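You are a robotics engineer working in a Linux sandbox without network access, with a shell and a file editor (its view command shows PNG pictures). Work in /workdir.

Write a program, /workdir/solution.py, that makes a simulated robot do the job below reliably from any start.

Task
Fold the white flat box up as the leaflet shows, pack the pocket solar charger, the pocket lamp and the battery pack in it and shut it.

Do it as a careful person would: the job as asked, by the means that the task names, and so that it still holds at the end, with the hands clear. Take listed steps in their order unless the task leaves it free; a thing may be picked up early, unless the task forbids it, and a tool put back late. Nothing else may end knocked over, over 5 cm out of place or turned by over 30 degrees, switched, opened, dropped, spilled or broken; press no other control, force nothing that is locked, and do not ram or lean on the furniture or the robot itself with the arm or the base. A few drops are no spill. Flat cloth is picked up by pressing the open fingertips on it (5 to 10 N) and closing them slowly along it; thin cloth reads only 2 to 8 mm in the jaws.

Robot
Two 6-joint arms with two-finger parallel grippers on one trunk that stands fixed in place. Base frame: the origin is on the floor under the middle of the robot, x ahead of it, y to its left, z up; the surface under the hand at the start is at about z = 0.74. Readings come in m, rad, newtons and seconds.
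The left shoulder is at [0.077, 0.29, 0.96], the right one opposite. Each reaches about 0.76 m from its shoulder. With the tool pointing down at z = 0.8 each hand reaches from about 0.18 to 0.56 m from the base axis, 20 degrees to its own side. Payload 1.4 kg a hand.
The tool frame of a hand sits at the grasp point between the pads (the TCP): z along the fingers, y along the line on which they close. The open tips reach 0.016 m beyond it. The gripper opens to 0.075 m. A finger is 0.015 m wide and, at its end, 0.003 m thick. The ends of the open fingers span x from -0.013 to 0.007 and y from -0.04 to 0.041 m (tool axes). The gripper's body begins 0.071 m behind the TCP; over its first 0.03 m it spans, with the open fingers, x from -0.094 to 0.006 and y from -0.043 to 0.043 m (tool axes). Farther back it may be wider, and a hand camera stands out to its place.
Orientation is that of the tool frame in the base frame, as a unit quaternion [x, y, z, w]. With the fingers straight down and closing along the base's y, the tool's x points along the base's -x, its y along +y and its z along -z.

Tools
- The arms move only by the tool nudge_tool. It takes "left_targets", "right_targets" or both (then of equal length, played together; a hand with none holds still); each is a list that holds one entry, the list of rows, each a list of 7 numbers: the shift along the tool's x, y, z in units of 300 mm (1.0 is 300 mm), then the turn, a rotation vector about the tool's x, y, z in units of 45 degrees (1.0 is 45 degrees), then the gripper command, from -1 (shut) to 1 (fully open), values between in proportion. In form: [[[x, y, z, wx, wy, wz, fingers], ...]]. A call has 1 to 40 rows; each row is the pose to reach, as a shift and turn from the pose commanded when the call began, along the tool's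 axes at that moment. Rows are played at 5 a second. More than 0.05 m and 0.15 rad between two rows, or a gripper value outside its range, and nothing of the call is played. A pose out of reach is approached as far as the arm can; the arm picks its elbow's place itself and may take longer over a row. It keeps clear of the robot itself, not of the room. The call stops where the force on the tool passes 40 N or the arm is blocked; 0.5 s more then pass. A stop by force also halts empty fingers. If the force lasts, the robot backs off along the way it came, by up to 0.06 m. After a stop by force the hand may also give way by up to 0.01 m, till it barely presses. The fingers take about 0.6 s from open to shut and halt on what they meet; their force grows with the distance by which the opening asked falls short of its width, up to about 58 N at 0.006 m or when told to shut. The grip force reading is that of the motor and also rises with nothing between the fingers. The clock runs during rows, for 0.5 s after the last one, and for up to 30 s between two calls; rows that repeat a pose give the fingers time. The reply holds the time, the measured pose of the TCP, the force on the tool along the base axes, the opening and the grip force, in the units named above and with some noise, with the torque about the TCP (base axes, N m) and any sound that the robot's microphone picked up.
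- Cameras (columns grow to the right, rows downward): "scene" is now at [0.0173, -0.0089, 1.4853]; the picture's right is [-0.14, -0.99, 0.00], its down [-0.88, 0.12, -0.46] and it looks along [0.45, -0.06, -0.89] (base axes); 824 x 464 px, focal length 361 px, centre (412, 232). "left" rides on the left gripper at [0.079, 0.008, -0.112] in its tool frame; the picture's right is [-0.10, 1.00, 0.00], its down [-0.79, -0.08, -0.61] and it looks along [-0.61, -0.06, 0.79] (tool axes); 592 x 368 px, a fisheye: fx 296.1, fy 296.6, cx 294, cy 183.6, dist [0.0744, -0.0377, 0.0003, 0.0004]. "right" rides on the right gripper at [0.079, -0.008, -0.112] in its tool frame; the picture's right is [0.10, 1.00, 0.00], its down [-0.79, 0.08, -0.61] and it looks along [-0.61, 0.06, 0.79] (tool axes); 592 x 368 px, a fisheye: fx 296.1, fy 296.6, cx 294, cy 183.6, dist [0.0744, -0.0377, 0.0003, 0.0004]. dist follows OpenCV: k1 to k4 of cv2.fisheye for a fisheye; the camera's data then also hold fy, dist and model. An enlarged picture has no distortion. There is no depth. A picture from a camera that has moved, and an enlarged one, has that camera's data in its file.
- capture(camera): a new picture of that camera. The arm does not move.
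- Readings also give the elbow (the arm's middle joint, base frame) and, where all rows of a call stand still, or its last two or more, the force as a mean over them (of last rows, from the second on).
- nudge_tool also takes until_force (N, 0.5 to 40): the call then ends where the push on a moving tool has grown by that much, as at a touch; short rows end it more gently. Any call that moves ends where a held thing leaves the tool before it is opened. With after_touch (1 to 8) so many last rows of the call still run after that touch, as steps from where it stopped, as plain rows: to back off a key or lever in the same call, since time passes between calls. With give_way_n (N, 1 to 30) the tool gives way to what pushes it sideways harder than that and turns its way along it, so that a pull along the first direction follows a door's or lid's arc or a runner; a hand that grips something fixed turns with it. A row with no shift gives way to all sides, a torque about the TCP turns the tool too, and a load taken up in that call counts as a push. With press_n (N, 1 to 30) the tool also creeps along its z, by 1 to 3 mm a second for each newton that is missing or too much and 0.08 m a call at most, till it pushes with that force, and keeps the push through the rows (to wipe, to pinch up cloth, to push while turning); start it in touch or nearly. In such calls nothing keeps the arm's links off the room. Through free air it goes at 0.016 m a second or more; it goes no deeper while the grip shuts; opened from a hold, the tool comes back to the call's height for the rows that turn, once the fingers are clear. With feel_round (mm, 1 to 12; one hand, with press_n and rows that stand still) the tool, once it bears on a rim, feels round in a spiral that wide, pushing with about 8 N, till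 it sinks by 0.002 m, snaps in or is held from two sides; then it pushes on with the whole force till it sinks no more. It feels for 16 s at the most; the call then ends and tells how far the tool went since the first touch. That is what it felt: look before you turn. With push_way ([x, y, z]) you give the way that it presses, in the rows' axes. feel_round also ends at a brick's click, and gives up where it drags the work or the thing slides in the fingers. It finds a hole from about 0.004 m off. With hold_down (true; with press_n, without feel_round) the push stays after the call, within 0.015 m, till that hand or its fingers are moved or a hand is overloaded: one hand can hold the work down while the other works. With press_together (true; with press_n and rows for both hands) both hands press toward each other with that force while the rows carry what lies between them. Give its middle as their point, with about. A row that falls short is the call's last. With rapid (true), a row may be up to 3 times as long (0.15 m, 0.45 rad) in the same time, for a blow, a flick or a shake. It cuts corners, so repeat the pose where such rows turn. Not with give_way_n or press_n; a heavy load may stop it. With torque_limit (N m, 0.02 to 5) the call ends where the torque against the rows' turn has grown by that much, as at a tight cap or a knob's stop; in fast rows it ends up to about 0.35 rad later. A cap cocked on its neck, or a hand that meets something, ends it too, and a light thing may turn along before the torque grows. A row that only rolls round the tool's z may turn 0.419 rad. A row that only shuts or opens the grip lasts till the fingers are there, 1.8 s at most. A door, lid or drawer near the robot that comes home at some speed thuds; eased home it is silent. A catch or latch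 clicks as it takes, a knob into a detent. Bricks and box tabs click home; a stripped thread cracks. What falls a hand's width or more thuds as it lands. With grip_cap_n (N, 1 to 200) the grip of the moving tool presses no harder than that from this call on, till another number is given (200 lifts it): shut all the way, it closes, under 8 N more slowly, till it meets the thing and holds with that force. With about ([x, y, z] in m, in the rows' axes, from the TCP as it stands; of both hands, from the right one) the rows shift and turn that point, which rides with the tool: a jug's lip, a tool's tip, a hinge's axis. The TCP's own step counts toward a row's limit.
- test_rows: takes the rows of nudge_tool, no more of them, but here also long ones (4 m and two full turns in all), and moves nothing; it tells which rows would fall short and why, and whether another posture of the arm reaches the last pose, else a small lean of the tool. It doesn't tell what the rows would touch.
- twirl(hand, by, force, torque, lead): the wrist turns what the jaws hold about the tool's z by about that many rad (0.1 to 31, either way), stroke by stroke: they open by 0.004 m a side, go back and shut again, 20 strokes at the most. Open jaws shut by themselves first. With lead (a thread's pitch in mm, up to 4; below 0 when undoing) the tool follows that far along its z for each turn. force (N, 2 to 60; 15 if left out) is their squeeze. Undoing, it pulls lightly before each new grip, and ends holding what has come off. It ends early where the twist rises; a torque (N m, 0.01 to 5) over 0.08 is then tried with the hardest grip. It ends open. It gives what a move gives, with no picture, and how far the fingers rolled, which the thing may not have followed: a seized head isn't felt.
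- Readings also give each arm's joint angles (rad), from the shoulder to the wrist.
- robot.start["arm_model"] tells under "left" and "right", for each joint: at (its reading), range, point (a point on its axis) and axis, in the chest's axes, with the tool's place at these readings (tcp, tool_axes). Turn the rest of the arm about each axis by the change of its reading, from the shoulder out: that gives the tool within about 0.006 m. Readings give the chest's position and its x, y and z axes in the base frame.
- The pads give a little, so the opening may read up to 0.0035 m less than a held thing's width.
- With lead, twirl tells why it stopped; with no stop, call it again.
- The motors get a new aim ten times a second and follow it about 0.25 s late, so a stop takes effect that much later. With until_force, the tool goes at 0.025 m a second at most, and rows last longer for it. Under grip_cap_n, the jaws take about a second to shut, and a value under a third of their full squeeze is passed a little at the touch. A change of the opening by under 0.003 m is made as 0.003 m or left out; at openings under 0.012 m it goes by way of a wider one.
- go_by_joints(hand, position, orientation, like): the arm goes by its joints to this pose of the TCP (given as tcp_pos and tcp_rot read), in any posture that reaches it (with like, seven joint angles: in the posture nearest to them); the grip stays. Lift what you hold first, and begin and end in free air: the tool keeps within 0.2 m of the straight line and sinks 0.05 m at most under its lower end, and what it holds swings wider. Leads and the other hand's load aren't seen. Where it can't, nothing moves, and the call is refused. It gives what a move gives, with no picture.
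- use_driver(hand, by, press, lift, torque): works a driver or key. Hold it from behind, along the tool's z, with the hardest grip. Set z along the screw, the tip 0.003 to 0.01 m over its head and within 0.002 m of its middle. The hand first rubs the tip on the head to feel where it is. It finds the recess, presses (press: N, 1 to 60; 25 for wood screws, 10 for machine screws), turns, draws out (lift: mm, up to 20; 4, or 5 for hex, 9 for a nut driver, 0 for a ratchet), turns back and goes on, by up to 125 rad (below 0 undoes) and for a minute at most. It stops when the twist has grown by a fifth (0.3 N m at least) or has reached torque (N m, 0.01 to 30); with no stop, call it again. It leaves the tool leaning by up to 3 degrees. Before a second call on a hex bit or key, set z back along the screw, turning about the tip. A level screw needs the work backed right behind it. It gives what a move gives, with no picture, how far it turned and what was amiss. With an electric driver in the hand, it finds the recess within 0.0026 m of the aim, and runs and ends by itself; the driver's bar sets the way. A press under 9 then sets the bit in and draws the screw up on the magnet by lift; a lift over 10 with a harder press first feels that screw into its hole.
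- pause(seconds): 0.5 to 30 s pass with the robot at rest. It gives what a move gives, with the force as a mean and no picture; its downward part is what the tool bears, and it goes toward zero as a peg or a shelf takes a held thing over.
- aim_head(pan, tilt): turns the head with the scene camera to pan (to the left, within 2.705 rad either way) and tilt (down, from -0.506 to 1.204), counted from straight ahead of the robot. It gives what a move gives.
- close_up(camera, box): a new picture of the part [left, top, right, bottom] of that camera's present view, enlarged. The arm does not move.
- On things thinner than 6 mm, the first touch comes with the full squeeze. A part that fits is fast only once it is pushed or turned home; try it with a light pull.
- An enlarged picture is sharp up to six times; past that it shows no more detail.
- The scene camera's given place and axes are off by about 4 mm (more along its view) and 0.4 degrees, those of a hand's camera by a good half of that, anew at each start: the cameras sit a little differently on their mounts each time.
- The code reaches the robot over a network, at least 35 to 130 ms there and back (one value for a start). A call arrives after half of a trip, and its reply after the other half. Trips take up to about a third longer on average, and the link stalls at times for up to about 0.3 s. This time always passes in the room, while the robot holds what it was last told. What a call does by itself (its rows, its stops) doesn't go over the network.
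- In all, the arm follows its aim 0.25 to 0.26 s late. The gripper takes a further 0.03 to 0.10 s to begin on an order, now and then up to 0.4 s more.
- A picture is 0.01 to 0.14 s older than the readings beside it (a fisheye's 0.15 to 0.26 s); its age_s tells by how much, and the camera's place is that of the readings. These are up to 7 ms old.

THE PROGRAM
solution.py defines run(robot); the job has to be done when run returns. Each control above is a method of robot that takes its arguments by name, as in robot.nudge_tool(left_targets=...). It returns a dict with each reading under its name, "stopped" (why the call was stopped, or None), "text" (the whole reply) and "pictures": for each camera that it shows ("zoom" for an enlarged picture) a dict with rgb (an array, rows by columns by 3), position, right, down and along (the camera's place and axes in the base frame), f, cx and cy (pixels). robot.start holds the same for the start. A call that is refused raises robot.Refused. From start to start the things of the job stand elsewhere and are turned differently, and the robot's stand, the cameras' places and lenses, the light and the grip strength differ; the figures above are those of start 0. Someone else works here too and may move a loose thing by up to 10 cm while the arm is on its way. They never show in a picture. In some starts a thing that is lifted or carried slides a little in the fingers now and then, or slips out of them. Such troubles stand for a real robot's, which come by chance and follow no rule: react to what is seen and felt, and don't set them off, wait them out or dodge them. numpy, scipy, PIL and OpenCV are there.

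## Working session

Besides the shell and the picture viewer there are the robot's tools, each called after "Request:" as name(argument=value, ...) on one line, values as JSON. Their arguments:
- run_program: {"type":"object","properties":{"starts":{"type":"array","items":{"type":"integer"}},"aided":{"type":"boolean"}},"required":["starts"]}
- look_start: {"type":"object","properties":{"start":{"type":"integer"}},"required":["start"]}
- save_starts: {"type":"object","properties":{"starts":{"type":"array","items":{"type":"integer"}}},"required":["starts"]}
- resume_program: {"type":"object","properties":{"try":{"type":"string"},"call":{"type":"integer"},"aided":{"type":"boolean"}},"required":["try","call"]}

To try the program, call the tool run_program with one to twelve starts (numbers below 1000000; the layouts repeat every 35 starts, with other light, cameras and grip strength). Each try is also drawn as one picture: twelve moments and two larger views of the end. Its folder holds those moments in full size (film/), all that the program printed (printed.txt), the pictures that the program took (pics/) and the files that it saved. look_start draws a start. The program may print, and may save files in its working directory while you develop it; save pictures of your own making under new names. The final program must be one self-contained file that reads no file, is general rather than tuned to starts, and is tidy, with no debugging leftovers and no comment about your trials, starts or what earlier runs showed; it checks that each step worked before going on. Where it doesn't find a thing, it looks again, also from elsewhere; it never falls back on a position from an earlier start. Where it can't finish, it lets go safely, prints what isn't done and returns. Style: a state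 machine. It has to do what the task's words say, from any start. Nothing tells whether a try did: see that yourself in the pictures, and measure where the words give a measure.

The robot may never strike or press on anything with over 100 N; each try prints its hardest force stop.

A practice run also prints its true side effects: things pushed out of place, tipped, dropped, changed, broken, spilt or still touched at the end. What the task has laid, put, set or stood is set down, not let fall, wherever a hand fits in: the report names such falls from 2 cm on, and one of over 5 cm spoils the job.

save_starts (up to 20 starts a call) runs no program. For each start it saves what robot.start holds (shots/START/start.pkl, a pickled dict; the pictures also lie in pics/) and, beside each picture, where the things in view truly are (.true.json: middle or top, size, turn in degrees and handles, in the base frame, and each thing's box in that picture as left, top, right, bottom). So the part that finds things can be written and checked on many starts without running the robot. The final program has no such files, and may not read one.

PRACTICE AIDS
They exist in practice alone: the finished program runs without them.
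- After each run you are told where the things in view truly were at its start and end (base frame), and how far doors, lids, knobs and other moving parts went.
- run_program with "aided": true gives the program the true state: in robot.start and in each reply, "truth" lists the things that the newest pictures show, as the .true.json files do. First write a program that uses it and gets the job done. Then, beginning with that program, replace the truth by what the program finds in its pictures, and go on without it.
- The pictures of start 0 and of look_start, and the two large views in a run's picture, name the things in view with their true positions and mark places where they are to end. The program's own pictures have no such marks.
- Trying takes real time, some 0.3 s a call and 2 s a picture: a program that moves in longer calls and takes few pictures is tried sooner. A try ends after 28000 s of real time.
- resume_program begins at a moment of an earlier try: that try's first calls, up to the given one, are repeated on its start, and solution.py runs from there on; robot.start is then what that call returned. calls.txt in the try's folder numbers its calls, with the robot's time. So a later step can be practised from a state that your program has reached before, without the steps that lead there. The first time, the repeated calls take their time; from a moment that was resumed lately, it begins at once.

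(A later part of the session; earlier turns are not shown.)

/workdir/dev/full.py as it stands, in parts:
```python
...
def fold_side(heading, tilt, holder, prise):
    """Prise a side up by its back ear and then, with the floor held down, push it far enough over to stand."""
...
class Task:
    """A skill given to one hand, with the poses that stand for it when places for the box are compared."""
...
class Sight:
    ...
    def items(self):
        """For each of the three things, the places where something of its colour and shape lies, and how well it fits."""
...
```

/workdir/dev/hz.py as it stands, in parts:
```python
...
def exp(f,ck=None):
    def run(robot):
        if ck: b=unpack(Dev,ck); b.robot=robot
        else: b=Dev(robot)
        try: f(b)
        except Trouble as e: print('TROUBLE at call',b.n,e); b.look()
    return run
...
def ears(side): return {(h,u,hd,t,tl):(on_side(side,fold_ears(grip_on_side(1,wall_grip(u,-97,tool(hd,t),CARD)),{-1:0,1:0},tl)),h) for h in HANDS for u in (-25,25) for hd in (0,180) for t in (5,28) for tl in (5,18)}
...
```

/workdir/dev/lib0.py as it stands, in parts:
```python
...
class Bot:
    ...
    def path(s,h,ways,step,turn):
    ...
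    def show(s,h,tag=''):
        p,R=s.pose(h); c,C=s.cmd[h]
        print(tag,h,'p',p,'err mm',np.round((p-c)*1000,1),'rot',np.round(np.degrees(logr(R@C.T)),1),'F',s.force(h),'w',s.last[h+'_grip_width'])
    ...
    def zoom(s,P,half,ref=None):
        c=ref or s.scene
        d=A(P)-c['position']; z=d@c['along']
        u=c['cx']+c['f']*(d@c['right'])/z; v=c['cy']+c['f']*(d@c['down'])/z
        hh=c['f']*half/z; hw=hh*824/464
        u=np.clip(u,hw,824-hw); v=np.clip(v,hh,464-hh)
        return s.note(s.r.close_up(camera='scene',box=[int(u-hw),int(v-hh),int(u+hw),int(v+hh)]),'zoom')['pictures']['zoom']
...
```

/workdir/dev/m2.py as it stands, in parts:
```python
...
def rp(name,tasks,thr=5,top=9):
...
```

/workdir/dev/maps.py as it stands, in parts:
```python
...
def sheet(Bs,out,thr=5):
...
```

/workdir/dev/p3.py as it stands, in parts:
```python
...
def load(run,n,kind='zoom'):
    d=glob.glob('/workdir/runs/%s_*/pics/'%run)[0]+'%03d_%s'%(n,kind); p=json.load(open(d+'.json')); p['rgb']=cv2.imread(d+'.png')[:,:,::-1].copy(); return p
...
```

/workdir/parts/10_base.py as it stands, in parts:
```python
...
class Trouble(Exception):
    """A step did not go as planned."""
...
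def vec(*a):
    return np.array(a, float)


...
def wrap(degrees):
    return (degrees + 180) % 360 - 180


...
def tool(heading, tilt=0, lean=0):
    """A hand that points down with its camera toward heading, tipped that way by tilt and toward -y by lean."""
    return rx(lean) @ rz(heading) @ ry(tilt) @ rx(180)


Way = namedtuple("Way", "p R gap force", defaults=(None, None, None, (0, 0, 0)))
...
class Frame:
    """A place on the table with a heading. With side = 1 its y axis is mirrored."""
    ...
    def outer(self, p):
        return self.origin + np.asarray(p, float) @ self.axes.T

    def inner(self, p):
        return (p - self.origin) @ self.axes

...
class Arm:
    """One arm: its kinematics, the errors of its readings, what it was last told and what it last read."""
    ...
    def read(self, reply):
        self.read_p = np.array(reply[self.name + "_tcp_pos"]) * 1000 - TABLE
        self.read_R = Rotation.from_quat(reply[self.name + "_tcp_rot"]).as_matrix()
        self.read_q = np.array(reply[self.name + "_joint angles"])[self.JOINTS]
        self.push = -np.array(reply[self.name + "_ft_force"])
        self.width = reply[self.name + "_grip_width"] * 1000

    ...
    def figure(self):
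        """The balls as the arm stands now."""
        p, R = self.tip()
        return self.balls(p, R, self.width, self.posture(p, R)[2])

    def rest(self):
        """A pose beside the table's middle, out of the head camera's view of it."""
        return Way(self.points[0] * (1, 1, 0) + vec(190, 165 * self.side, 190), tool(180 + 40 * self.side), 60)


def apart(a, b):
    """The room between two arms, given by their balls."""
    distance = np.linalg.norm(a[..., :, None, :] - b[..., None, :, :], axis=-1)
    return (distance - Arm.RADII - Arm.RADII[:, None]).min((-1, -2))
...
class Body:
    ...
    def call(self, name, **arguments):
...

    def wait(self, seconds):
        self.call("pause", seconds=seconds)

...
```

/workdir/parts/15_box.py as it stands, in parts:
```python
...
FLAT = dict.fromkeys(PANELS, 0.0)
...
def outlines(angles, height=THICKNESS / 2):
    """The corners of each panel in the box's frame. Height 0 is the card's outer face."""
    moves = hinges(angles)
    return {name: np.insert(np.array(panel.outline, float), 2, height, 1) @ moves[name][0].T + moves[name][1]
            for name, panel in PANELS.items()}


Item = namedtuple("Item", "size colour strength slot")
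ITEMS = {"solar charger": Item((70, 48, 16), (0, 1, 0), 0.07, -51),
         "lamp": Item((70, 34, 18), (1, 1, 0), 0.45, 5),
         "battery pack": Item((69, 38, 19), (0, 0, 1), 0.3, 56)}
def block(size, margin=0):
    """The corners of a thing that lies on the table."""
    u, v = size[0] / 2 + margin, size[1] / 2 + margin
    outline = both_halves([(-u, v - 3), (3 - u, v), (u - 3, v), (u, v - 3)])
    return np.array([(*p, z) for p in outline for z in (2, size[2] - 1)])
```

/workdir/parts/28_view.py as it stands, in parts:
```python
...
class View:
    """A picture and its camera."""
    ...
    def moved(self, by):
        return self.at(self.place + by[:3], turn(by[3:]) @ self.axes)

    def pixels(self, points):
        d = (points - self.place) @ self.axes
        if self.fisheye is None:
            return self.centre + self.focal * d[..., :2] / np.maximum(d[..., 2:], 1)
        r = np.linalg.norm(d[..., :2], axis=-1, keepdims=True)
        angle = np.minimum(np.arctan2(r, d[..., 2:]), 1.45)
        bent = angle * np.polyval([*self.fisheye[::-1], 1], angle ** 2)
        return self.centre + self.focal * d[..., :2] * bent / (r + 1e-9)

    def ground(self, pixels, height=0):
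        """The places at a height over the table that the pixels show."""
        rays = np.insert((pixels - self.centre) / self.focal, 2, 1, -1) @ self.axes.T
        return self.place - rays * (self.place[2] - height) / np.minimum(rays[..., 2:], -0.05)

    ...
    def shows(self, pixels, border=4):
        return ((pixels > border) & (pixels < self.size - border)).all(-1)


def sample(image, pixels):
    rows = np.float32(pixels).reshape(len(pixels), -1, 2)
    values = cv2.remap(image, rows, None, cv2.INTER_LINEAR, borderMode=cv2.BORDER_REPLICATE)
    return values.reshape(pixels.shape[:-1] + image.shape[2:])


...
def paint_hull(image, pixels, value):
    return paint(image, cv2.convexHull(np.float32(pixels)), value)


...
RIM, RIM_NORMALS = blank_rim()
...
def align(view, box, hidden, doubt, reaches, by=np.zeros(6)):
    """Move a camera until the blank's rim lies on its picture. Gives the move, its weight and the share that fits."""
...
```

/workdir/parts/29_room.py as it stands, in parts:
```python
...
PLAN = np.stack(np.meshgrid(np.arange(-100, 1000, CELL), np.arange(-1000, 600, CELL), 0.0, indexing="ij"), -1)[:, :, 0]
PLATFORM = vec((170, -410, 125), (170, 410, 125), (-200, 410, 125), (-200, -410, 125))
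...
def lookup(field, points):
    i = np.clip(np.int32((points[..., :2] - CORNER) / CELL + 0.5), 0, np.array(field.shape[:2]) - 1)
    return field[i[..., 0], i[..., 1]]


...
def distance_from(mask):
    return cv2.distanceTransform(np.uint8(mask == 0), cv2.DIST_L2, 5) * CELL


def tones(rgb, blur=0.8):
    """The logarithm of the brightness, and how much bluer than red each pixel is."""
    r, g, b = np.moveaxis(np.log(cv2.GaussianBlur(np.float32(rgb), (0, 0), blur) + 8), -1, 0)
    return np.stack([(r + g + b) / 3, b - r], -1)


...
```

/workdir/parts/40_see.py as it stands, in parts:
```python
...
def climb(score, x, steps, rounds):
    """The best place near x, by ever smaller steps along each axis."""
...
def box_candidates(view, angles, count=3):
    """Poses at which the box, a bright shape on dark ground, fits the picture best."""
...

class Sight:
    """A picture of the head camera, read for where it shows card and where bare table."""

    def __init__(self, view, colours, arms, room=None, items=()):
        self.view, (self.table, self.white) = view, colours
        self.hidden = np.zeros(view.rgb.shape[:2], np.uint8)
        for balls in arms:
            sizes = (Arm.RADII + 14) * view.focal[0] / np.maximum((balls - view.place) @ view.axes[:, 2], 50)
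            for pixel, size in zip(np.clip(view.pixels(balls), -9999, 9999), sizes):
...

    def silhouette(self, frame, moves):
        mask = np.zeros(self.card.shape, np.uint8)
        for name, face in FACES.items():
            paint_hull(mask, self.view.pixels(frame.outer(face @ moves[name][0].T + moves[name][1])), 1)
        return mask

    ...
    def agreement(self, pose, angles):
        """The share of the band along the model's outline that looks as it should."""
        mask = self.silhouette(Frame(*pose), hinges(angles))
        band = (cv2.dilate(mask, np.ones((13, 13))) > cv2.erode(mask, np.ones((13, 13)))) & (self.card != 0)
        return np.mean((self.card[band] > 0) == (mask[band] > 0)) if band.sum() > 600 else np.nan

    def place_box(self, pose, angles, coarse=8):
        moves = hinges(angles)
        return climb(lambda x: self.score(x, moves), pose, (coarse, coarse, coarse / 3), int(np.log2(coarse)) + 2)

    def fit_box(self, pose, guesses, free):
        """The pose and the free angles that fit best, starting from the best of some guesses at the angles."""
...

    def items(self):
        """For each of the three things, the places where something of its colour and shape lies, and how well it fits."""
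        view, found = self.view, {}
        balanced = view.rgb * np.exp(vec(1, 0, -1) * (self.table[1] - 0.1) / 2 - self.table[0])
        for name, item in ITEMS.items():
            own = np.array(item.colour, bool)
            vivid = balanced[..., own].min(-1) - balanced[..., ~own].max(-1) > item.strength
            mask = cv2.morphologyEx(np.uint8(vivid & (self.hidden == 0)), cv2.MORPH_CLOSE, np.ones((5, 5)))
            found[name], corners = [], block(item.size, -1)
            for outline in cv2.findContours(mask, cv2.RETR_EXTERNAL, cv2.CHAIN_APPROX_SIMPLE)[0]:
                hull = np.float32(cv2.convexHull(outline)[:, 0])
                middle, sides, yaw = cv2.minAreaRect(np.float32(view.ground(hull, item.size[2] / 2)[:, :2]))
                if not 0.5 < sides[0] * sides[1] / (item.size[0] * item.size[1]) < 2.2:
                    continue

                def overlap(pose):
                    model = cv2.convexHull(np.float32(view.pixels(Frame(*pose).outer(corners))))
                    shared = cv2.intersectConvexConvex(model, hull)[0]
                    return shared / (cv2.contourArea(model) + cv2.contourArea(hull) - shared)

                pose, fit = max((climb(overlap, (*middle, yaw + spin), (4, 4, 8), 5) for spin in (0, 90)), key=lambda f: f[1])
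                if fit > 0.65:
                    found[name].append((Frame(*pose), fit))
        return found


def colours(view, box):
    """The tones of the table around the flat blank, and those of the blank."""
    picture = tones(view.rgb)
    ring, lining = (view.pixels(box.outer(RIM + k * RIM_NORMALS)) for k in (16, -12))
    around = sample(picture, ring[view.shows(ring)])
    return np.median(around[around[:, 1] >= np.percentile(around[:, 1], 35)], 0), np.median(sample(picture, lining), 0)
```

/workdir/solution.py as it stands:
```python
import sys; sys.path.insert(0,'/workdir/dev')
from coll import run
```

View /workdir/pics/a.png

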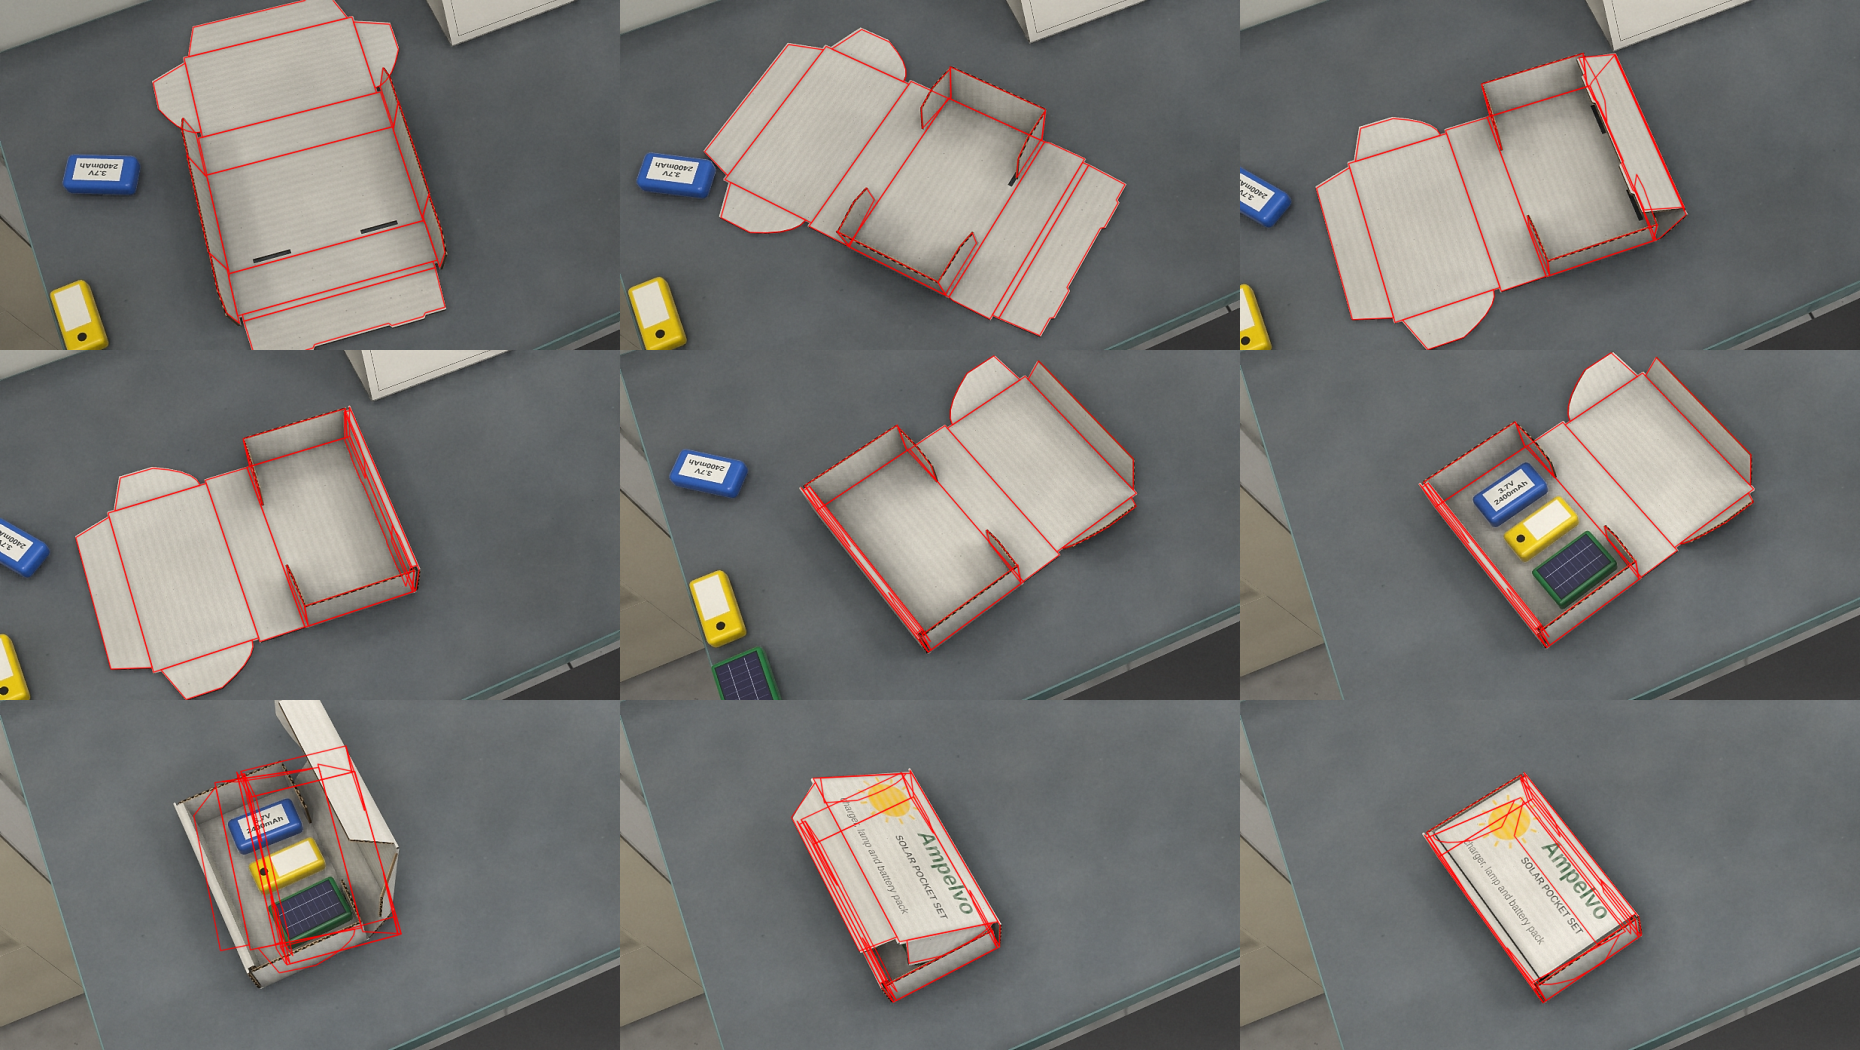

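```bash
cd /workdir; grep -h "fold_side(" dev/e*.py | tail -3 | cut -c1-220; for r in 100 101 102; do echo == $r; tail -22 runs/${r}_start63/printed.txt | cut -c1-170; done; python3 - <<'E'
import glob,cv2,collections
c=collections.Counter()
for f in glob.glob('/workdir/runs/*/pics/*zoom.png')[::3]:
    from PIL import Image
    c[Image.open(f).size]+=1
print(c.most_common(12))
E
grep -h close_up runs/00*/calls.txt runs/01*/calls.txt | head -3 | cut -c1-200
```

```text
== 100
grip (6, 'right') 20
hauled t384 r(-3 96 101) F(0 -0 1) w35.8 rfe 87 rs 81 lfe 88 ls 82 rbe 88 lbe 88 
CK at call 169
choose (1, 'right', 0, 28, 20, -90, 14) 8
 0 t400 l(19 96 58) F(-0 -1 1) w36.0 fw 0 wt -0 iw -0 rfe 87 lfe 88 
 1 t402 l(19 95 26) F(0 0 -0) w2.0 fw 0 wt -0 iw -0 rfe 87 lfe 88 
 2 t408 l(21 97 66) F(-0 -0 1) w2.0 r(-177 15 19) F(1 0 -0) w0.0 fw 0 wt -0 iw -0 rfe 87 lfe 88 box (3 4 24) 0 10
 3 t410 l(21 97 66) F(-0 -1 -0) w2.0 r(-142 9 6) F(2 0 0) w0.0 fw 0 wt -0 iw -0 rfe 87 lfe 88 box (3 3 24) 0 11
 4 t411 l(21 98 34) F(-3 -2 -0) w2.0 r(-142 9 6) F(1 0 2) w0.0 fw 7 wt 3 iw 3 rfe 87 lfe 88 box (3 2 7) 0 2
 5 t414 l(20 96 101) F(-1 -0 2) w36.0 r(-142 9 6) F(0 1 1) w0.0 fw 2 wt 2 iw 2 rfe 87 lfe 88 box (6 3 5) 0 2
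 6 t417 l(12 10 16) F(-1 -3 0) w0.0 r(-142 9 6) F(1 -0 1) w0.0 fw 2 wt 2 iw 2 rfe 87 lfe 88 box (7 3 4) 0 2
 7 t419 l(12 18 -2) F(-1 2 -17) w0.0 r(-142 9 6) F(1 1 1) w0.0 fw 5 wt 2 iw 2 rfe 87 lfe 88 box (8 3 1) 0 0
 8 t422 l(12 19 -3) F(-1 2 -18) w0.0 r(-60 3 80) F(2 -2 -0) w0.0 fw 78 wt 7 iw 6 rfe 87 lfe 88 box (8 3 1) 0 0
 9 t424 l(12 19 -3) F(-1 2 -18) w0.0 r(-76 1 72) F(1 -1 -1) w44.2 fw 83 wt 5 iw 5 rfe 88 lfe 88 box (8 3 1) 0 0
 10 t426 l(12 19 -3) F(-1 2 -17) w0.0 r(-42 2 44) F(-1 -0 -7) w44.8 fw 91 wt 67 iw 13 rfe 104 lfe 103 box (8 3 1) 0 0
 11 t429 l(12 19 -3) F(-1 2 -20) w0.0 r(-33 2 2) F(-1 0 -1) w44.6 fw 88 wt 96 iw 34 rfe 90 lfe 90 box (8 3 1) 0 0
 STOP 188 stopped in row 7 (right hand): the held thing left the tool; the commanded pose is now the
 STOP 189 stopped in row 7 (right hand): the held thing left the tool; the commanded pose is now the
 STOP 190 stopped in row 4 (left hand): the arm was blocked; the commanded pose is now the measured 
 12 t436 l(4 14 8) F(-1 -1 1) w0.0 r(-46 1 3) F(-1 1 0) w13.2 fw 89 wt 71 iw 104 rfe 90 lfe 90 box (6 4 2) 0 0
TROUBLE at call 190 stopped in row 4 (left hand): the arm was blocked; the commanded pose is now the measured one
== 101
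 3 t410 l(21 96 67) F(1 0 1) w2.0 r(-142 10 4) F(0 -0 0) w0.0 fw 0 wt -0 iw -0 rfe 87 lfe 88 box (4 2 24) 1 10
 4 t411 l(21 98 33) F(-2 -1 -0) w2.0 r(-142 9 3) F(2 2 1) w0.0 fw 6 wt 2 iw 2 rfe 87 lfe 88 box (4 1 6) 0 1
 5 t414 l(19 96 102) F(3 1 0) w36.0 r(-142 9 3) F(0 0 -0) w0.0 fw 2 wt 2 iw 2 rfe 87 lfe 88 box (5 1 4) 1 2
 6 t417 l(11 8 17) F(-2 -3 0) w0.0 r(-142 9 3) F(-1 1 -1) w0.0 fw 2 wt 2 iw 2 rfe 87 lfe 88 box (7 2 4) 1 2
 7 t419 l(12 18 -3) F(-1 1 -19) w0.0 r(-142 9 3) F(1 -1 2) w0.0 fw 4 wt 2 iw 2 rfe 87 lfe 88 box (7 3 1) 1 0
 8 t422 l(12 18 -2) F(-1 2 -18) w0.0 r(-61 4 79) F(2 1 1) w0.0 fw 77 wt 7 iw 6 rfe 87 lfe 88 box (7 3 1) 1 0
 9 t424 l(12 18 -2) F(-1 1 -18) w0.0 r(-78 3 71) F(1 -1 -0) w44.2 fw 81 wt 5 iw 4 rfe 88 lfe 88 box (7 3 1) 1 0
 10 t426 l(12 17 -2) F(-1 2 -17) w0.0 r(-44 1 45) F(-2 -0 -7) w44.8 fw 92 wt 60 iw 13 rfe 105 lfe 105 box (7 3 1) 1 0
 11 t429 l(12 17 -2) F(-1 2 -18) w0.0 r(-42 2 43) F(4 -1 -19) w44.2 fw 92 wt 60 iw 31 rfe 106 lfe 106 box (7 3 1) 1 0
 12 t430 l(12 17 -2) F(-2 2 -17) w0.0 r(-42 1 43) F(2 -1 -18) w44.4 fw 91 wt 61 iw 32 rfe 106 lfe 106 box (7 3 1) 1 0
 13 t438 l(12 18 -2) F(-1 2 -18) w0.0 r(-48 -0 9) F(-1 0 -6) w8.8 fw 90 wt 71 iw 110 rfe 90 lfe 90 box (7 3 1) 1 0
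 14 t440 l(33 10 96) F(-2 -2 1) w0.0 r(-54 0 99) F(-0 0 -0) w29.8 fw 51 wt 51 iw 62 rfe 87 lfe 88 box (7 3 1) 1 0
end t0  fw 51 wt 51 iw 62 rfe 87 rs 82 lfe 88 ls 82 rbe 88 lbe 87 box (7 3 1) 1 0
clicks 0
CK front call 194
choose ('right', 180, 0, -25) 20
 0 t457 r(-54 1 60) F(-1 2 -1) w0.0 fw 51 wt 51 iw 62 rs 82 ls 82 
 1 t462 r(-51 10 37) F(1 2 -21) w0.0 fw 54 wt 50 iw 73 rs 90 ls 90 
 2 t464 r(-53 1 104) F(1 -1 1) w0.0 fw 51 wt 50 iw 62 rs 81 ls 82 
end t0  fw 51 wt 50 iw 62 rfe 88 rs 81 lfe 88 ls 82 rbe 88 lbe 87 
clicks 0
CK lock call 203
== 102
 9 t424 l(12 19 -2) F(-2 1 -18) w0.0 r(-73 3 72) F(1 0 -0) w43.8 fw 86 wt 5 iw 4 rfe 89 lfe 89 box (7 4 1) 0 0
 10 t426 l(12 19 -2) F(-2 3 -17) w0.0 r(-47 1 46) F(0 -1 -10) w44.2 fw 92 wt 58 iw 11 rfe 104 lfe 104 box (7 4 1) 0 0
 11 t429 l(12 19 -2) F(-2 1 -19) w0.0 r(-44 1 45) F(5 -2 -16) w43.6 fw 92 wt 61 iw 29 rfe 105 lfe 105 box (7 4 1) 0 0
 12 t430 l(12 19 -2) F(-3 1 -19) w0.0 r(-45 1 45) F(2 -0 -16) w43.8 fw 92 wt 62 iw 29 rfe 105 lfe 105 box (7 4 1) 0 0
 13 t432 l(12 19 -2) F(-2 -0 -19) w0.0 r(-43 -0 18) F(1 0 -9) w18.0 fw 89 wt 93 iw 67 rfe 90 lfe 90 box (7 4 1) 0 0
 14 t435 l(12 19 -2) F(-2 0 -19) w0.0 r(-45 0 20) F(1 0 -2) w15.6 fw 89 wt 83 iw 82 rfe 90 lfe 90 box (7 4 1) 0 0
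 15 t436 l(12 19 -2) F(-2 1 -17) w0.0 r(-45 -0 17) F(0 2 -18) w15.4 fw 89 wt 83 iw 82 rfe 90 lfe 90 box (7 4 1) 0 0
 16 t439 l(12 19 -2) F(-1 1 -18) w0.0 r(-47 -1 18) F(-1 1 -0) w9.6 fw 90 wt 78 iw 102 rfe 90 lfe 90 box (7 4 1) 0 0
 TEXT heard: click, click
 17 t440 l(12 19 -2) F(-1 1 -17) w0.0 r(-49 -4 -0) F(-1 1 -9) w9.4 fw 90 wt 84 iw 96 rfe 90 lfe 90 box (6 4 1) 0 0
 18 t442 l(12 19 -2) F(-2 1 -19) w0.0 r(-49 -2 2) F(-1 0 -1) w9.4 fw 90 wt 84 iw 96 rfe 90 lfe 90 box (6 4 1) 0 0
 19 t444 l(35 11 95) F(-0 -0 1) w0.0 r(-51 -0 99) F(-0 1 -0) w30.4 fw 89 wt 84 iw 95 rfe 90 lfe 90 box (6 4 1) 0 0
end t0  fw 89 wt 84 iw 95 rfe 90 rs 89 lfe 90 ls 89 rbe 88 lbe 87 box (6 4 1) 0 0
clicks 2
CK front call 198
choose ('right', 180, 0, -25) 20
 0 t460 r(-53 0 61) F(0 0 0) w0.0 fw 89 wt 84 iw 95 rs 89 ls 89 
 1 t465 r(-53 13 38) F(1 1 -23) w0.0 fw 91 wt 88 iw 91 rs 89 ls 89 
 2 t467 r(-52 1 105) F(-1 0 1) w0.0 fw 89 wt 88 iw 91 rs 89 ls 89 
end t0  fw 89 wt 88 iw 91 rfe 90 rs 89 lfe 90 ls 89 rbe 88 lbe 87 
clicks 2
CK lock call 207
[((824, 464), 113)]
3 2.3 s close_up
4 2.3 s close_up
2 2.2 s close_up
```

```bash
cd /workdir; cat runs/092_start63/solution.py; grep -l "fold_side" dev/*.py; grep -h "fold_side" dev/*.py | grep -v "^def" | cut -c1-250; grep -a -e choose -e grip runs/09[0-5]_start63/printed.txt runs/10[34]_start63/printed.txt | cut -c1-120
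```

```text
import sys; sys.path.insert(0,'/workdir/dev')
from hz import *
def f(b):
    b.find()
    b.do(fold_side(180,22,90,True),'right',keys=('rs','rbe')); b.park(); b.look(); b.find()
    haul(b,side_grips((-1,))[3],(440,-70,-10),'right'); b.park()
    b.do(fold_side(180,36,180,True),'left',1,keys=('ls','lbe')); b.park(); b.look(); b.find(); b.ck('sides')
run=both(__name__,f,'084_start63:flat')
dev/full.py
dev/maps.py
    B['side']=report('side',{(h,hd,t):Task(fold_side(hd,t),h) for h in HANDS for hd in (0,180) for t in (0,12,25,40)})
runs/093_start63/printed.txt:choose ('right', 180, 5, -25) 9
runs/093_start63/printed.txt:grip (2, 'right') 20
runs/093_start63/printed.txt:choose ('left', 180, 5, 25) 10
runs/094_start63/printed.txt:grip (2, 'right') 20
runs/094_start63/printed.txt:choose ('right', -25, 180, 28, 18) 14
runs/095_start63/printed.txt:grip (2, 'right') 20
runs/095_start63/printed.txt:choose ('right', -25, 180, 28, 18) 15
runs/095_start63/printed.txt:grip (3, 'right') 20
runs/095_start63/printed.txt:choose ('left', -25, 180, 28, 18) 18
runs/103_start63/printed.txt:grip (2, 'right') 19
runs/103_start63/printed.txt:choose ('left', -60, 90, 28, 180, 35) 19
runs/104_start63/printed.txt:grip (2, 'right') 19
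runs/104_start63/printed.txt:choose ('left', -60, 90, 28, 180, 35) 20
runs/104_start63/printed.txt:grip (0, 'right') 20
runs/104_start63/printed.txt:choose ('right', -60, 90, 28, 180, 20) 20
runs/104_start63/printed.txt:grip (0, 'right') 20
runs/104_start63/printed.txt:choose ('right', -60, -90, 5, 180, 20) 20
```

```bash
cd /workdir/dev; cat > m6.py <<'E'
from m2 import *
rp('side',{(h,hd,t,ho):Task(fold_side(hd,t,ho,True),h) for h in HANDS for hd in (0,180) for t in (8,22,36) for ho in (0,90,180,-90)},top=12)
rp('ears',{k:Task(*v) for k,v in ears(-1).items()},top=12)
sheet(B,'/workdir/pics/a.png')
E
python3 m6.py
```

```text
== side 6.2s variants 48 cells 2038
   ('left', 0, 36, 0) 832 + 832 best 20 (420, -180, 150) x [380 580] y [-280  220] yaw [-180  170]
   ('right', 180, 36, 90) 740 + 740 best 19 (420, -100, 10) x [380 580] y [-320  120] yaw [-40  50]
   ('right', 180, 8, 90) 221 + 146 best 13 (320, -240, 10) x [320 460] y [-280  -20] yaw [-20  30]
   ('left', 0, 8, 0) 222 + 97 best 20 (400, -20, 160) x [360 500] y [-120  220] yaw [-180  170]
   ('right', 180, 36, 180) 648 + 69 best 20 (440, -240, -20) x [400 580] y [-320   80] yaw [-40  50]
   ('right', 180, 22, 90) 445 + 63 best 16 (360, -240, 10) x [340 520] y [-300   40] yaw [-40  40]
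   ('left', 0, 36, -90) 237 + 36 best 10 (560, 40, -180) x [400 580] y [-220  220] yaw [-180  170]
   ('left', 0, 22, 0) 487 + 35 best 20 (400, -100, 150) x [360 580] y [-180  220] yaw [-180  170]
   ('right', 180, 36, -90) 205 + 10 best 20 (480, -220, -30) x [380 580] y [-340   40] yaw [-40   0]
   ('right', 180, 8, 0) 52 + 5 best 16 (400, -160, 20) x [380 440] y [-300  -60] yaw [10 30]
== ears 5.5s variants 32 cells 800
   ('left', 25, 0, 28, 18) 373 + 373 best 17 (420, -40, -150) x [380 540] y [-180  200] yaw [-170 -100]
   ('right', -25, 180, 28, 18) 373 + 373 best 18 (420, -60, -40) x [380 540] y [-200  180] yaw [-80 -10]
   ('left', 25, 0, 28, 5) 106 + 25 best 6 (420, 0, -140) x [400 520] y [-80 200] yaw [-160 -120]
   ('right', -25, 180, 28, 5) 106 + 25 best 6 (420, -140, -40) x [400 520] y [-200   80] yaw [-60 -20]
```

```bash
cd /workdir; python3 - <<'E'
s=open('parts/40_see.py').read()
a=s.index('class Sight:')
head=s[:a]
body='''def colours(view, box):
    """The tones of the table around the flat blank, and those of the blank."""
    picture = tones(view.rgb)
    ring, lining = (view.pixels(box.outer(RIM + k * RIM_NORMALS)) for k in (16, -12))
    around = sample(picture, ring[view.shows(ring)])
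    table = np.median(around[around[:, 1] >= np.percentile(around[:, 1], 35)], 0)
    return table, np.median(sample(picture, lining[view.shows(lining)]), 0)


def item_candidates(view, table, hidden, name):
    """The places where something of a thing's colour and shape lies in full view, and how well each fits."""
    item, found = ITEMS[name], []
    own, corners = np.array(item.colour, bool), block(item.size, -1)
    balanced = view.rgb * np.exp(vec(1, 0, -1) * (table[1] - 0.1) / 2 - table[0])
    vivid = balanced[..., own].min(-1) - balanced[..., ~own].max(-1) > item.strength
    mask = cv2.morphologyEx(np.uint8(vivid & (hidden == 0)), cv2.MORPH_CLOSE, np.ones((5, 5)))
    for outline in cv2.findContours(mask, cv2.RETR_EXTERNAL, cv2.CHAIN_APPROX_SIMPLE)[0]:
        hull = np.float32(cv2.convexHull(outline)[:, 0])
        middle, sides, yaw = cv2.minAreaRect(np.float32(view.ground(hull, item.size[2] / 2)[:, :2]))
        if not 0.3 < sides[0] * sides[1] / (item.size[0] * item.size[1]) < 2.2 or not view.shows(hull, 1).all():
            continue

        def overlap(pose):
            model = cv2.convexHull(np.float32(view.pixels(Frame(*pose).outer(corners))))
            shared = cv2.intersectConvexConvex(model, hull)[0]
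            return shared / (cv2.contourArea(model) + cv2.contourArea(hull) - shared)

        pose, fit = max((climb(overlap, (*middle, yaw + spin), (4, 4, 8), 5) for spin in (0, 90)), key=lambda f: f[1])
        found.append((Frame(*pose), fit))
    return found


class Sight:
    """A picture of the head camera, read for where it shows card and where bare table."""

    def __init__(self, view, table, white, arms, room):
        self.view, self.table, self.white = view, table, white
        self.hidden = np.zeros(view.rgb.shape[:2], np.uint8)
        for balls in arms:
            sizes = (Arm.RADII + 14) * view.focal[0] / np.maximum((balls - view.place) @ view.axes[:, 2], 50)
            for pixel, size in zip(np.clip(view.pixels(balls), -9999, 9999), sizes):
                cv2.circle(self.hidden, tuple(map(int, pixel)), int(size), 1, -1)
        paint_hull(self.hidden, view.pixels(np.maximum(PLATFORM, (60, -np.inf, 0))), 1)
        clear = self.hidden == 0
        if room:
            ground = view.ground(np.stack(np.meshgrid(*map(np.arange, view.size)), -1))
            clear &= lookup((room.inside > 5) & (distance_from(room.taken) > 5), ground)
        light, blue = np.moveaxis((tones(view.rgb) - table) / (white - table), -1, 0)
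        self.card = np.float32(np.clip(4 * np.maximum(light, 0.85 * blue) - 2.1, -1, 1) * clear)
        brown = white[1] - tones(view.rgb, 1.3)[..., 1]
        self.brown = np.float32(np.clip(brown / 0.25, 0, 1) * (brown < 0.8) * (self.hidden == 0))

    def ignore(self, items):
        for name, frame in items.items():
            for image in (self.card, self.brown):
                paint_hull(image, self.view.pixels(frame.outer(block(ITEMS[name].size, 4))), 0)
        return self

    def in_view(self):
        pixels = self.view.pixels(PLAN)
        return self.view.shows(pixels) & (sample(self.hidden, pixels) == 0)

    def bare_table(self):
        """The cells of the plan that have the table's colour."""
        light, blue = np.moveaxis(sample(tones(self.view.rgb, 1.2), self.view.pixels(PLAN)) - self.table, -1, 0)
        contrast = self.table[1] - self.white[1]
        return self.in_view() & (-0.7 < light) & (light < 0.36) & (-0.42 * contrast < blue) & (blue < 0.16)

'''
mid=s[s.index('    def silhouette'):s.index('    def items(self)')]
eyes='''
class Eyes:
    """The head camera, and what it has last seen of the box and the three things."""

    GAZES = ((-0.3, 1.1), (0.25, 1.1), (-0.85, 1.1), (-0.3, 0.85))

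    def __init__(self, hands):
        self.hands, self.correction, self.gaze = hands, np.zeros((2, 3)), None
        self.wide = self.colours = self.room = self.box = None
        self.angles, self.items = dict(FLAT), {}

    def view(self, picture):
        view = View(picture)
        return view.moved((self.correction @ view.axes.T).ravel())

    def sight(self, picture, arms=None):
        return Sight(self.view(picture), *self.colours, arms or self.hands.figures(), self.room)

    def capture(self, gaze):
        if gaze != self.gaze:
            self.hands.call("aim_head", pan=gaze[0], tilt=gaze[1])
        self.gaze, self.wide = gaze, self.hands.call("capture", camera="scene")["pictures"]["scene"]
        return self.wide

    def close_up(self, points, margin):
        wide = self.view(self.wide)
        pixels = wide.pixels(np.concatenate([points + (x, y, 0) for x in (-margin, margin) for y in (-margin, margin)]))
        half = wide.size * np.clip((np.ptp(pixels, axis=0) / wide.size).max(), 0.2, 1) / 2
        middle = np.clip((pixels.min(0) + pixels.max(0)) / 2, half, wide.size - half)
        box = [int(edge) for edge in (*(middle - half), *(middle + half))]
        return self.sight(self.hands.call("close_up", camera="scene", box=box)["pictures"]["zoom"])

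    def find_blank(self):
        """Find the flat blank anew. Its known shape also tells how the camera sits on its mount."""
        for gaze in self.GAZES:
            wide, fits = self.view(self.capture(gaze)), []
            for pose in box_candidates(wide, FLAT):
                self.colours = colours(wide, Frame(*pose))
                sight = self.sight(self.wide)
                pose = sight.place_box(pose, FLAT)[0]
                fits.append((sight.agreement(pose, FLAT), *pose))
            for _, *pose in sorted(np.nan_to_num(fits).tolist(), reverse=True):
                self.box = Frame(*pose)
                self.colours = colours(wide, self.box)
                sight = self.close_up(self.box.outer(RIM), 25)
                self.box = Frame(*sight.place_box(pose, FLAT, 4)[0])
                by, _, share = align(sight.view, self.box, sight.hidden, (6, 0.01), (12, 8, 4, 2.5, 2))
                if share > 0.7:
                    self.correction = self.correction + by.reshape(2, 3) @ sight.view.axes
                    return
        raise Trouble("the flat box is not to be seen")

    def loose(self):
        """The outlines of what may be moved."""
        return ([self.box.outer(outline) for outline in outlines(self.angles).values()]
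                + [frame.outer(block(ITEMS[name].size)) for name, frame in self.items.items()])

    def in_tray(self, frame):
        return (abs(self.box.inner(frame.outer(block((60, 25, 0))))[:, :2]) < (54, 97)).all()

    def spot(self, sight, names, least):
        """Note where the sight shows the things, and return those that it does not show."""
        missing = []
        for name in names:
            expected = self.items.get(name, self.box).origin
            found = [(fit - np.linalg.norm(frame.origin - expected) / 1000, frame)
                     for frame, fit in item_candidates(sight.view, sight.table, sight.hidden, name)
                     if fit > (0.4 if self.in_tray(frame) else least) and np.linalg.norm(frame.origin - expected) < 600]
            if found:
                self.items[name] = max(found, key=lambda f: f[0])[1]
            else:
                missing.append(name)
        return missing

    def find_items(self, names):
        """Look closely where the things were, then over the whole table, then in other directions."""
        def missing_from_close(names):
            known = [self.items[name].origin for name in names if name in self.items]
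            return self.spot(self.close_up(np.array(known), 70), names, 0.8) if known else names

        names = missing_from_close(names)
        for gaze in (self.gaze, *self.GAZES):
            if names:
                self.spot(self.sight(self.capture(gaze)), names, 0.7)
                names = missing_from_close(names)
        if names:
            raise Trouble("the %s is not to be seen" % names[0])

    def fit(self, pose, guesses, free):
        sight = self.close_up(Frame(*pose).outer(np.concatenate([footprint(angles) for angles in guesses])), 25)
        pose, angles = sight.ignore(self.items).fit_box(pose, guesses, free)
        return sight, pose, angles

    def find_box(self, guesses, free):
        """Fit the box's pose and free angles where it was, or else wherever it is. Gives the sight that showed it."""
        sight, pose, angles = self.fit(self.box.pose, guesses, free)
        for gaze in (self.gaze, *self.GAZES, None):
            if sight.agreement(pose, angles) > 0.85:
                self.box, self.angles = Frame(*pose[:2], wrap(pose[2])), angles
                return sight
            if gaze:
                wide = self.sight(self.capture(gaze)).ignore(self.items)
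                starts = [(start, angles) for angles in guesses for start in box_candidates(wide.view, angles)]
                starts += [(self.box.pose + (x, y, 0), guesses[0]) for x in (-60, 0, 60) for y in (-60, 0, 60)]
                pose = max((wide.place_box(*start) for start in starts), key=lambda fit: fit[1])[0]
                sight, pose, angles = self.fit(pose, guesses, free)
        raise Trouble("the box is not to be seen")

    def confirm_box(self):
        """With the hands over the box, see that it still lies where it was."""
        sight = self.close_up(self.box.outer(footprint(self.angles)), 25).ignore(self.items)
        if sight.agreement(self.box.pose, self.angles) < 0.72:
            raise Trouble("the box has moved")
'''
open('parts/40_see.py','w').write(head+body+mid+eyes)

s=open('parts/15_box.py').read()
s=s.replace('''Item = namedtuple(''','''def footprint(angles):
    """Points all along the panels' outlines."""
    points = np.concatenate([np.linspace(a, b, int(np.linalg.norm(b - a) / 30) + 2)
                             for outline in outlines(angles).values() for a, b in zip(outline, np.roll(outline, -1, 0))])
    return points[np.unique(np.round(points / 12), axis=0, return_index=True)[1]]


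Item = namedtuple(''')
open('parts/15_box.py','w').write(s)

s=open('parts/28_view.py').read()
s=s.replace('''        rays = np.insert((pixels - self.centre) / self.focal, 2, 1, -1) @ self.axes.T
''','''        rays = (pixels - self.centre) / self.focal
        if self.fisheye is not None:
            bent, angles = np.linalg.norm(rays, axis=-1, keepdims=True) + 1e-9, np.linspace(0, 1.4, 50)
            rays = rays / bent * np.tan(np.interp(bent, self.bend(angles), angles))
        rays = np.insert(rays, 2, 1, -1) @ self.axes.T
''').replace('''        bent = angle * np.polyval([*self.fisheye[::-1], 1], angle ** 2)
        return self.centre + self.focal * d[..., :2] * bent / (r + 1e-9)
''','''        return self.centre + self.focal * d[..., :2] * self.bend(angle) / (r + 1e-9)

    def bend(self, angle):
        return angle * np.polyval([*self.fisheye[::-1], 1], angle ** 2)
''')
open('parts/28_view.py','w').write(s)

s=open('parts/10_base.py').read()
s=s.replace('''        return Way(self.points[0] * (1, 1, 0) + vec(190, 165 * self.side, 190), tool(180 + 40 * self.side), 60)
''','''        return Way(self.points[0] * (1, 1, 0) + vec(190, 165 * self.side, 190), tool(180 + 40 * self.side), 60)

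    def aside(self):
        """A pose that leaves the table's end in view too."""
        return Way(self.points[0] * (1, 1, 0) + vec(50, 270 * self.side, 270), tool(180 + 80 * self.side, 25), 60)
''').replace('''    def wait(self, seconds):''','''    def figures(self):
        return [arm.figure() for arm in self.arms.values()]

    def wait(self, seconds):''')
open('parts/10_base.py','w').write(s)
E
sed -n 1,12p parts/29_room.py | head -3; python3 - <<'E'
import pickle,sys
sys.path.insert(0,'/workdir/dev')
from hz import *
b=pickle.load(open('/workdir/runs/105_start63/ck/packed.pkl','rb'))
for k in ('white flat box','inner wall','lid','white flat box inside','inside','pocket lamp'): print(k,b['truth'].get(k))
E
```

```text
# ---------------------------------------------------------------------------------------------------- the room
white flat box {'name': 'white flat box', 'centre': [0.394, -0.019, 0.741], 'size': [0.193, 0.113, 0.003], 'yaw': -165.0, 'tilt': 0, 'foot_top_z': [0.74, 0.743]}
inner wall {'name': 'white flat box inner wall', 'centre': [0.382, 0.029, 0.765], 'handles': [[0.382, 0.028, 0.751]], 'moves': 'turns', 'axis': [0.97, 0.25, 0.0], 'pivot': [0.382, 0.029, 0.788], 'now': 97.9, 'shut_open': [90.0, 0.0]}
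lid {'name': 'white flat box lid', 'centre': [0.433, -0.168, 0.742], 'moves': 'turns', 'axis': [-0.97, -0.25, 0.0], 'pivot': [0.42, -0.118, 0.742], 'now': 0.1, 'shut_open': [90.0, 0.0]}
white flat box inside None
inside {'name': 'white flat box inside', 'top': [0.395, -0.021, 0.743], 'size': [0.166, 0.076], 'yaw': -165.0}
pocket lamp {'name': 'pocket lamp', 'centre': [0.4, -0.029, 0.752], 'size': [0.034, 0.07, 0.018], 'yaw': -165.0, 'tilt': 0, 'foot_top_z': [0.743, 0.761]}
```

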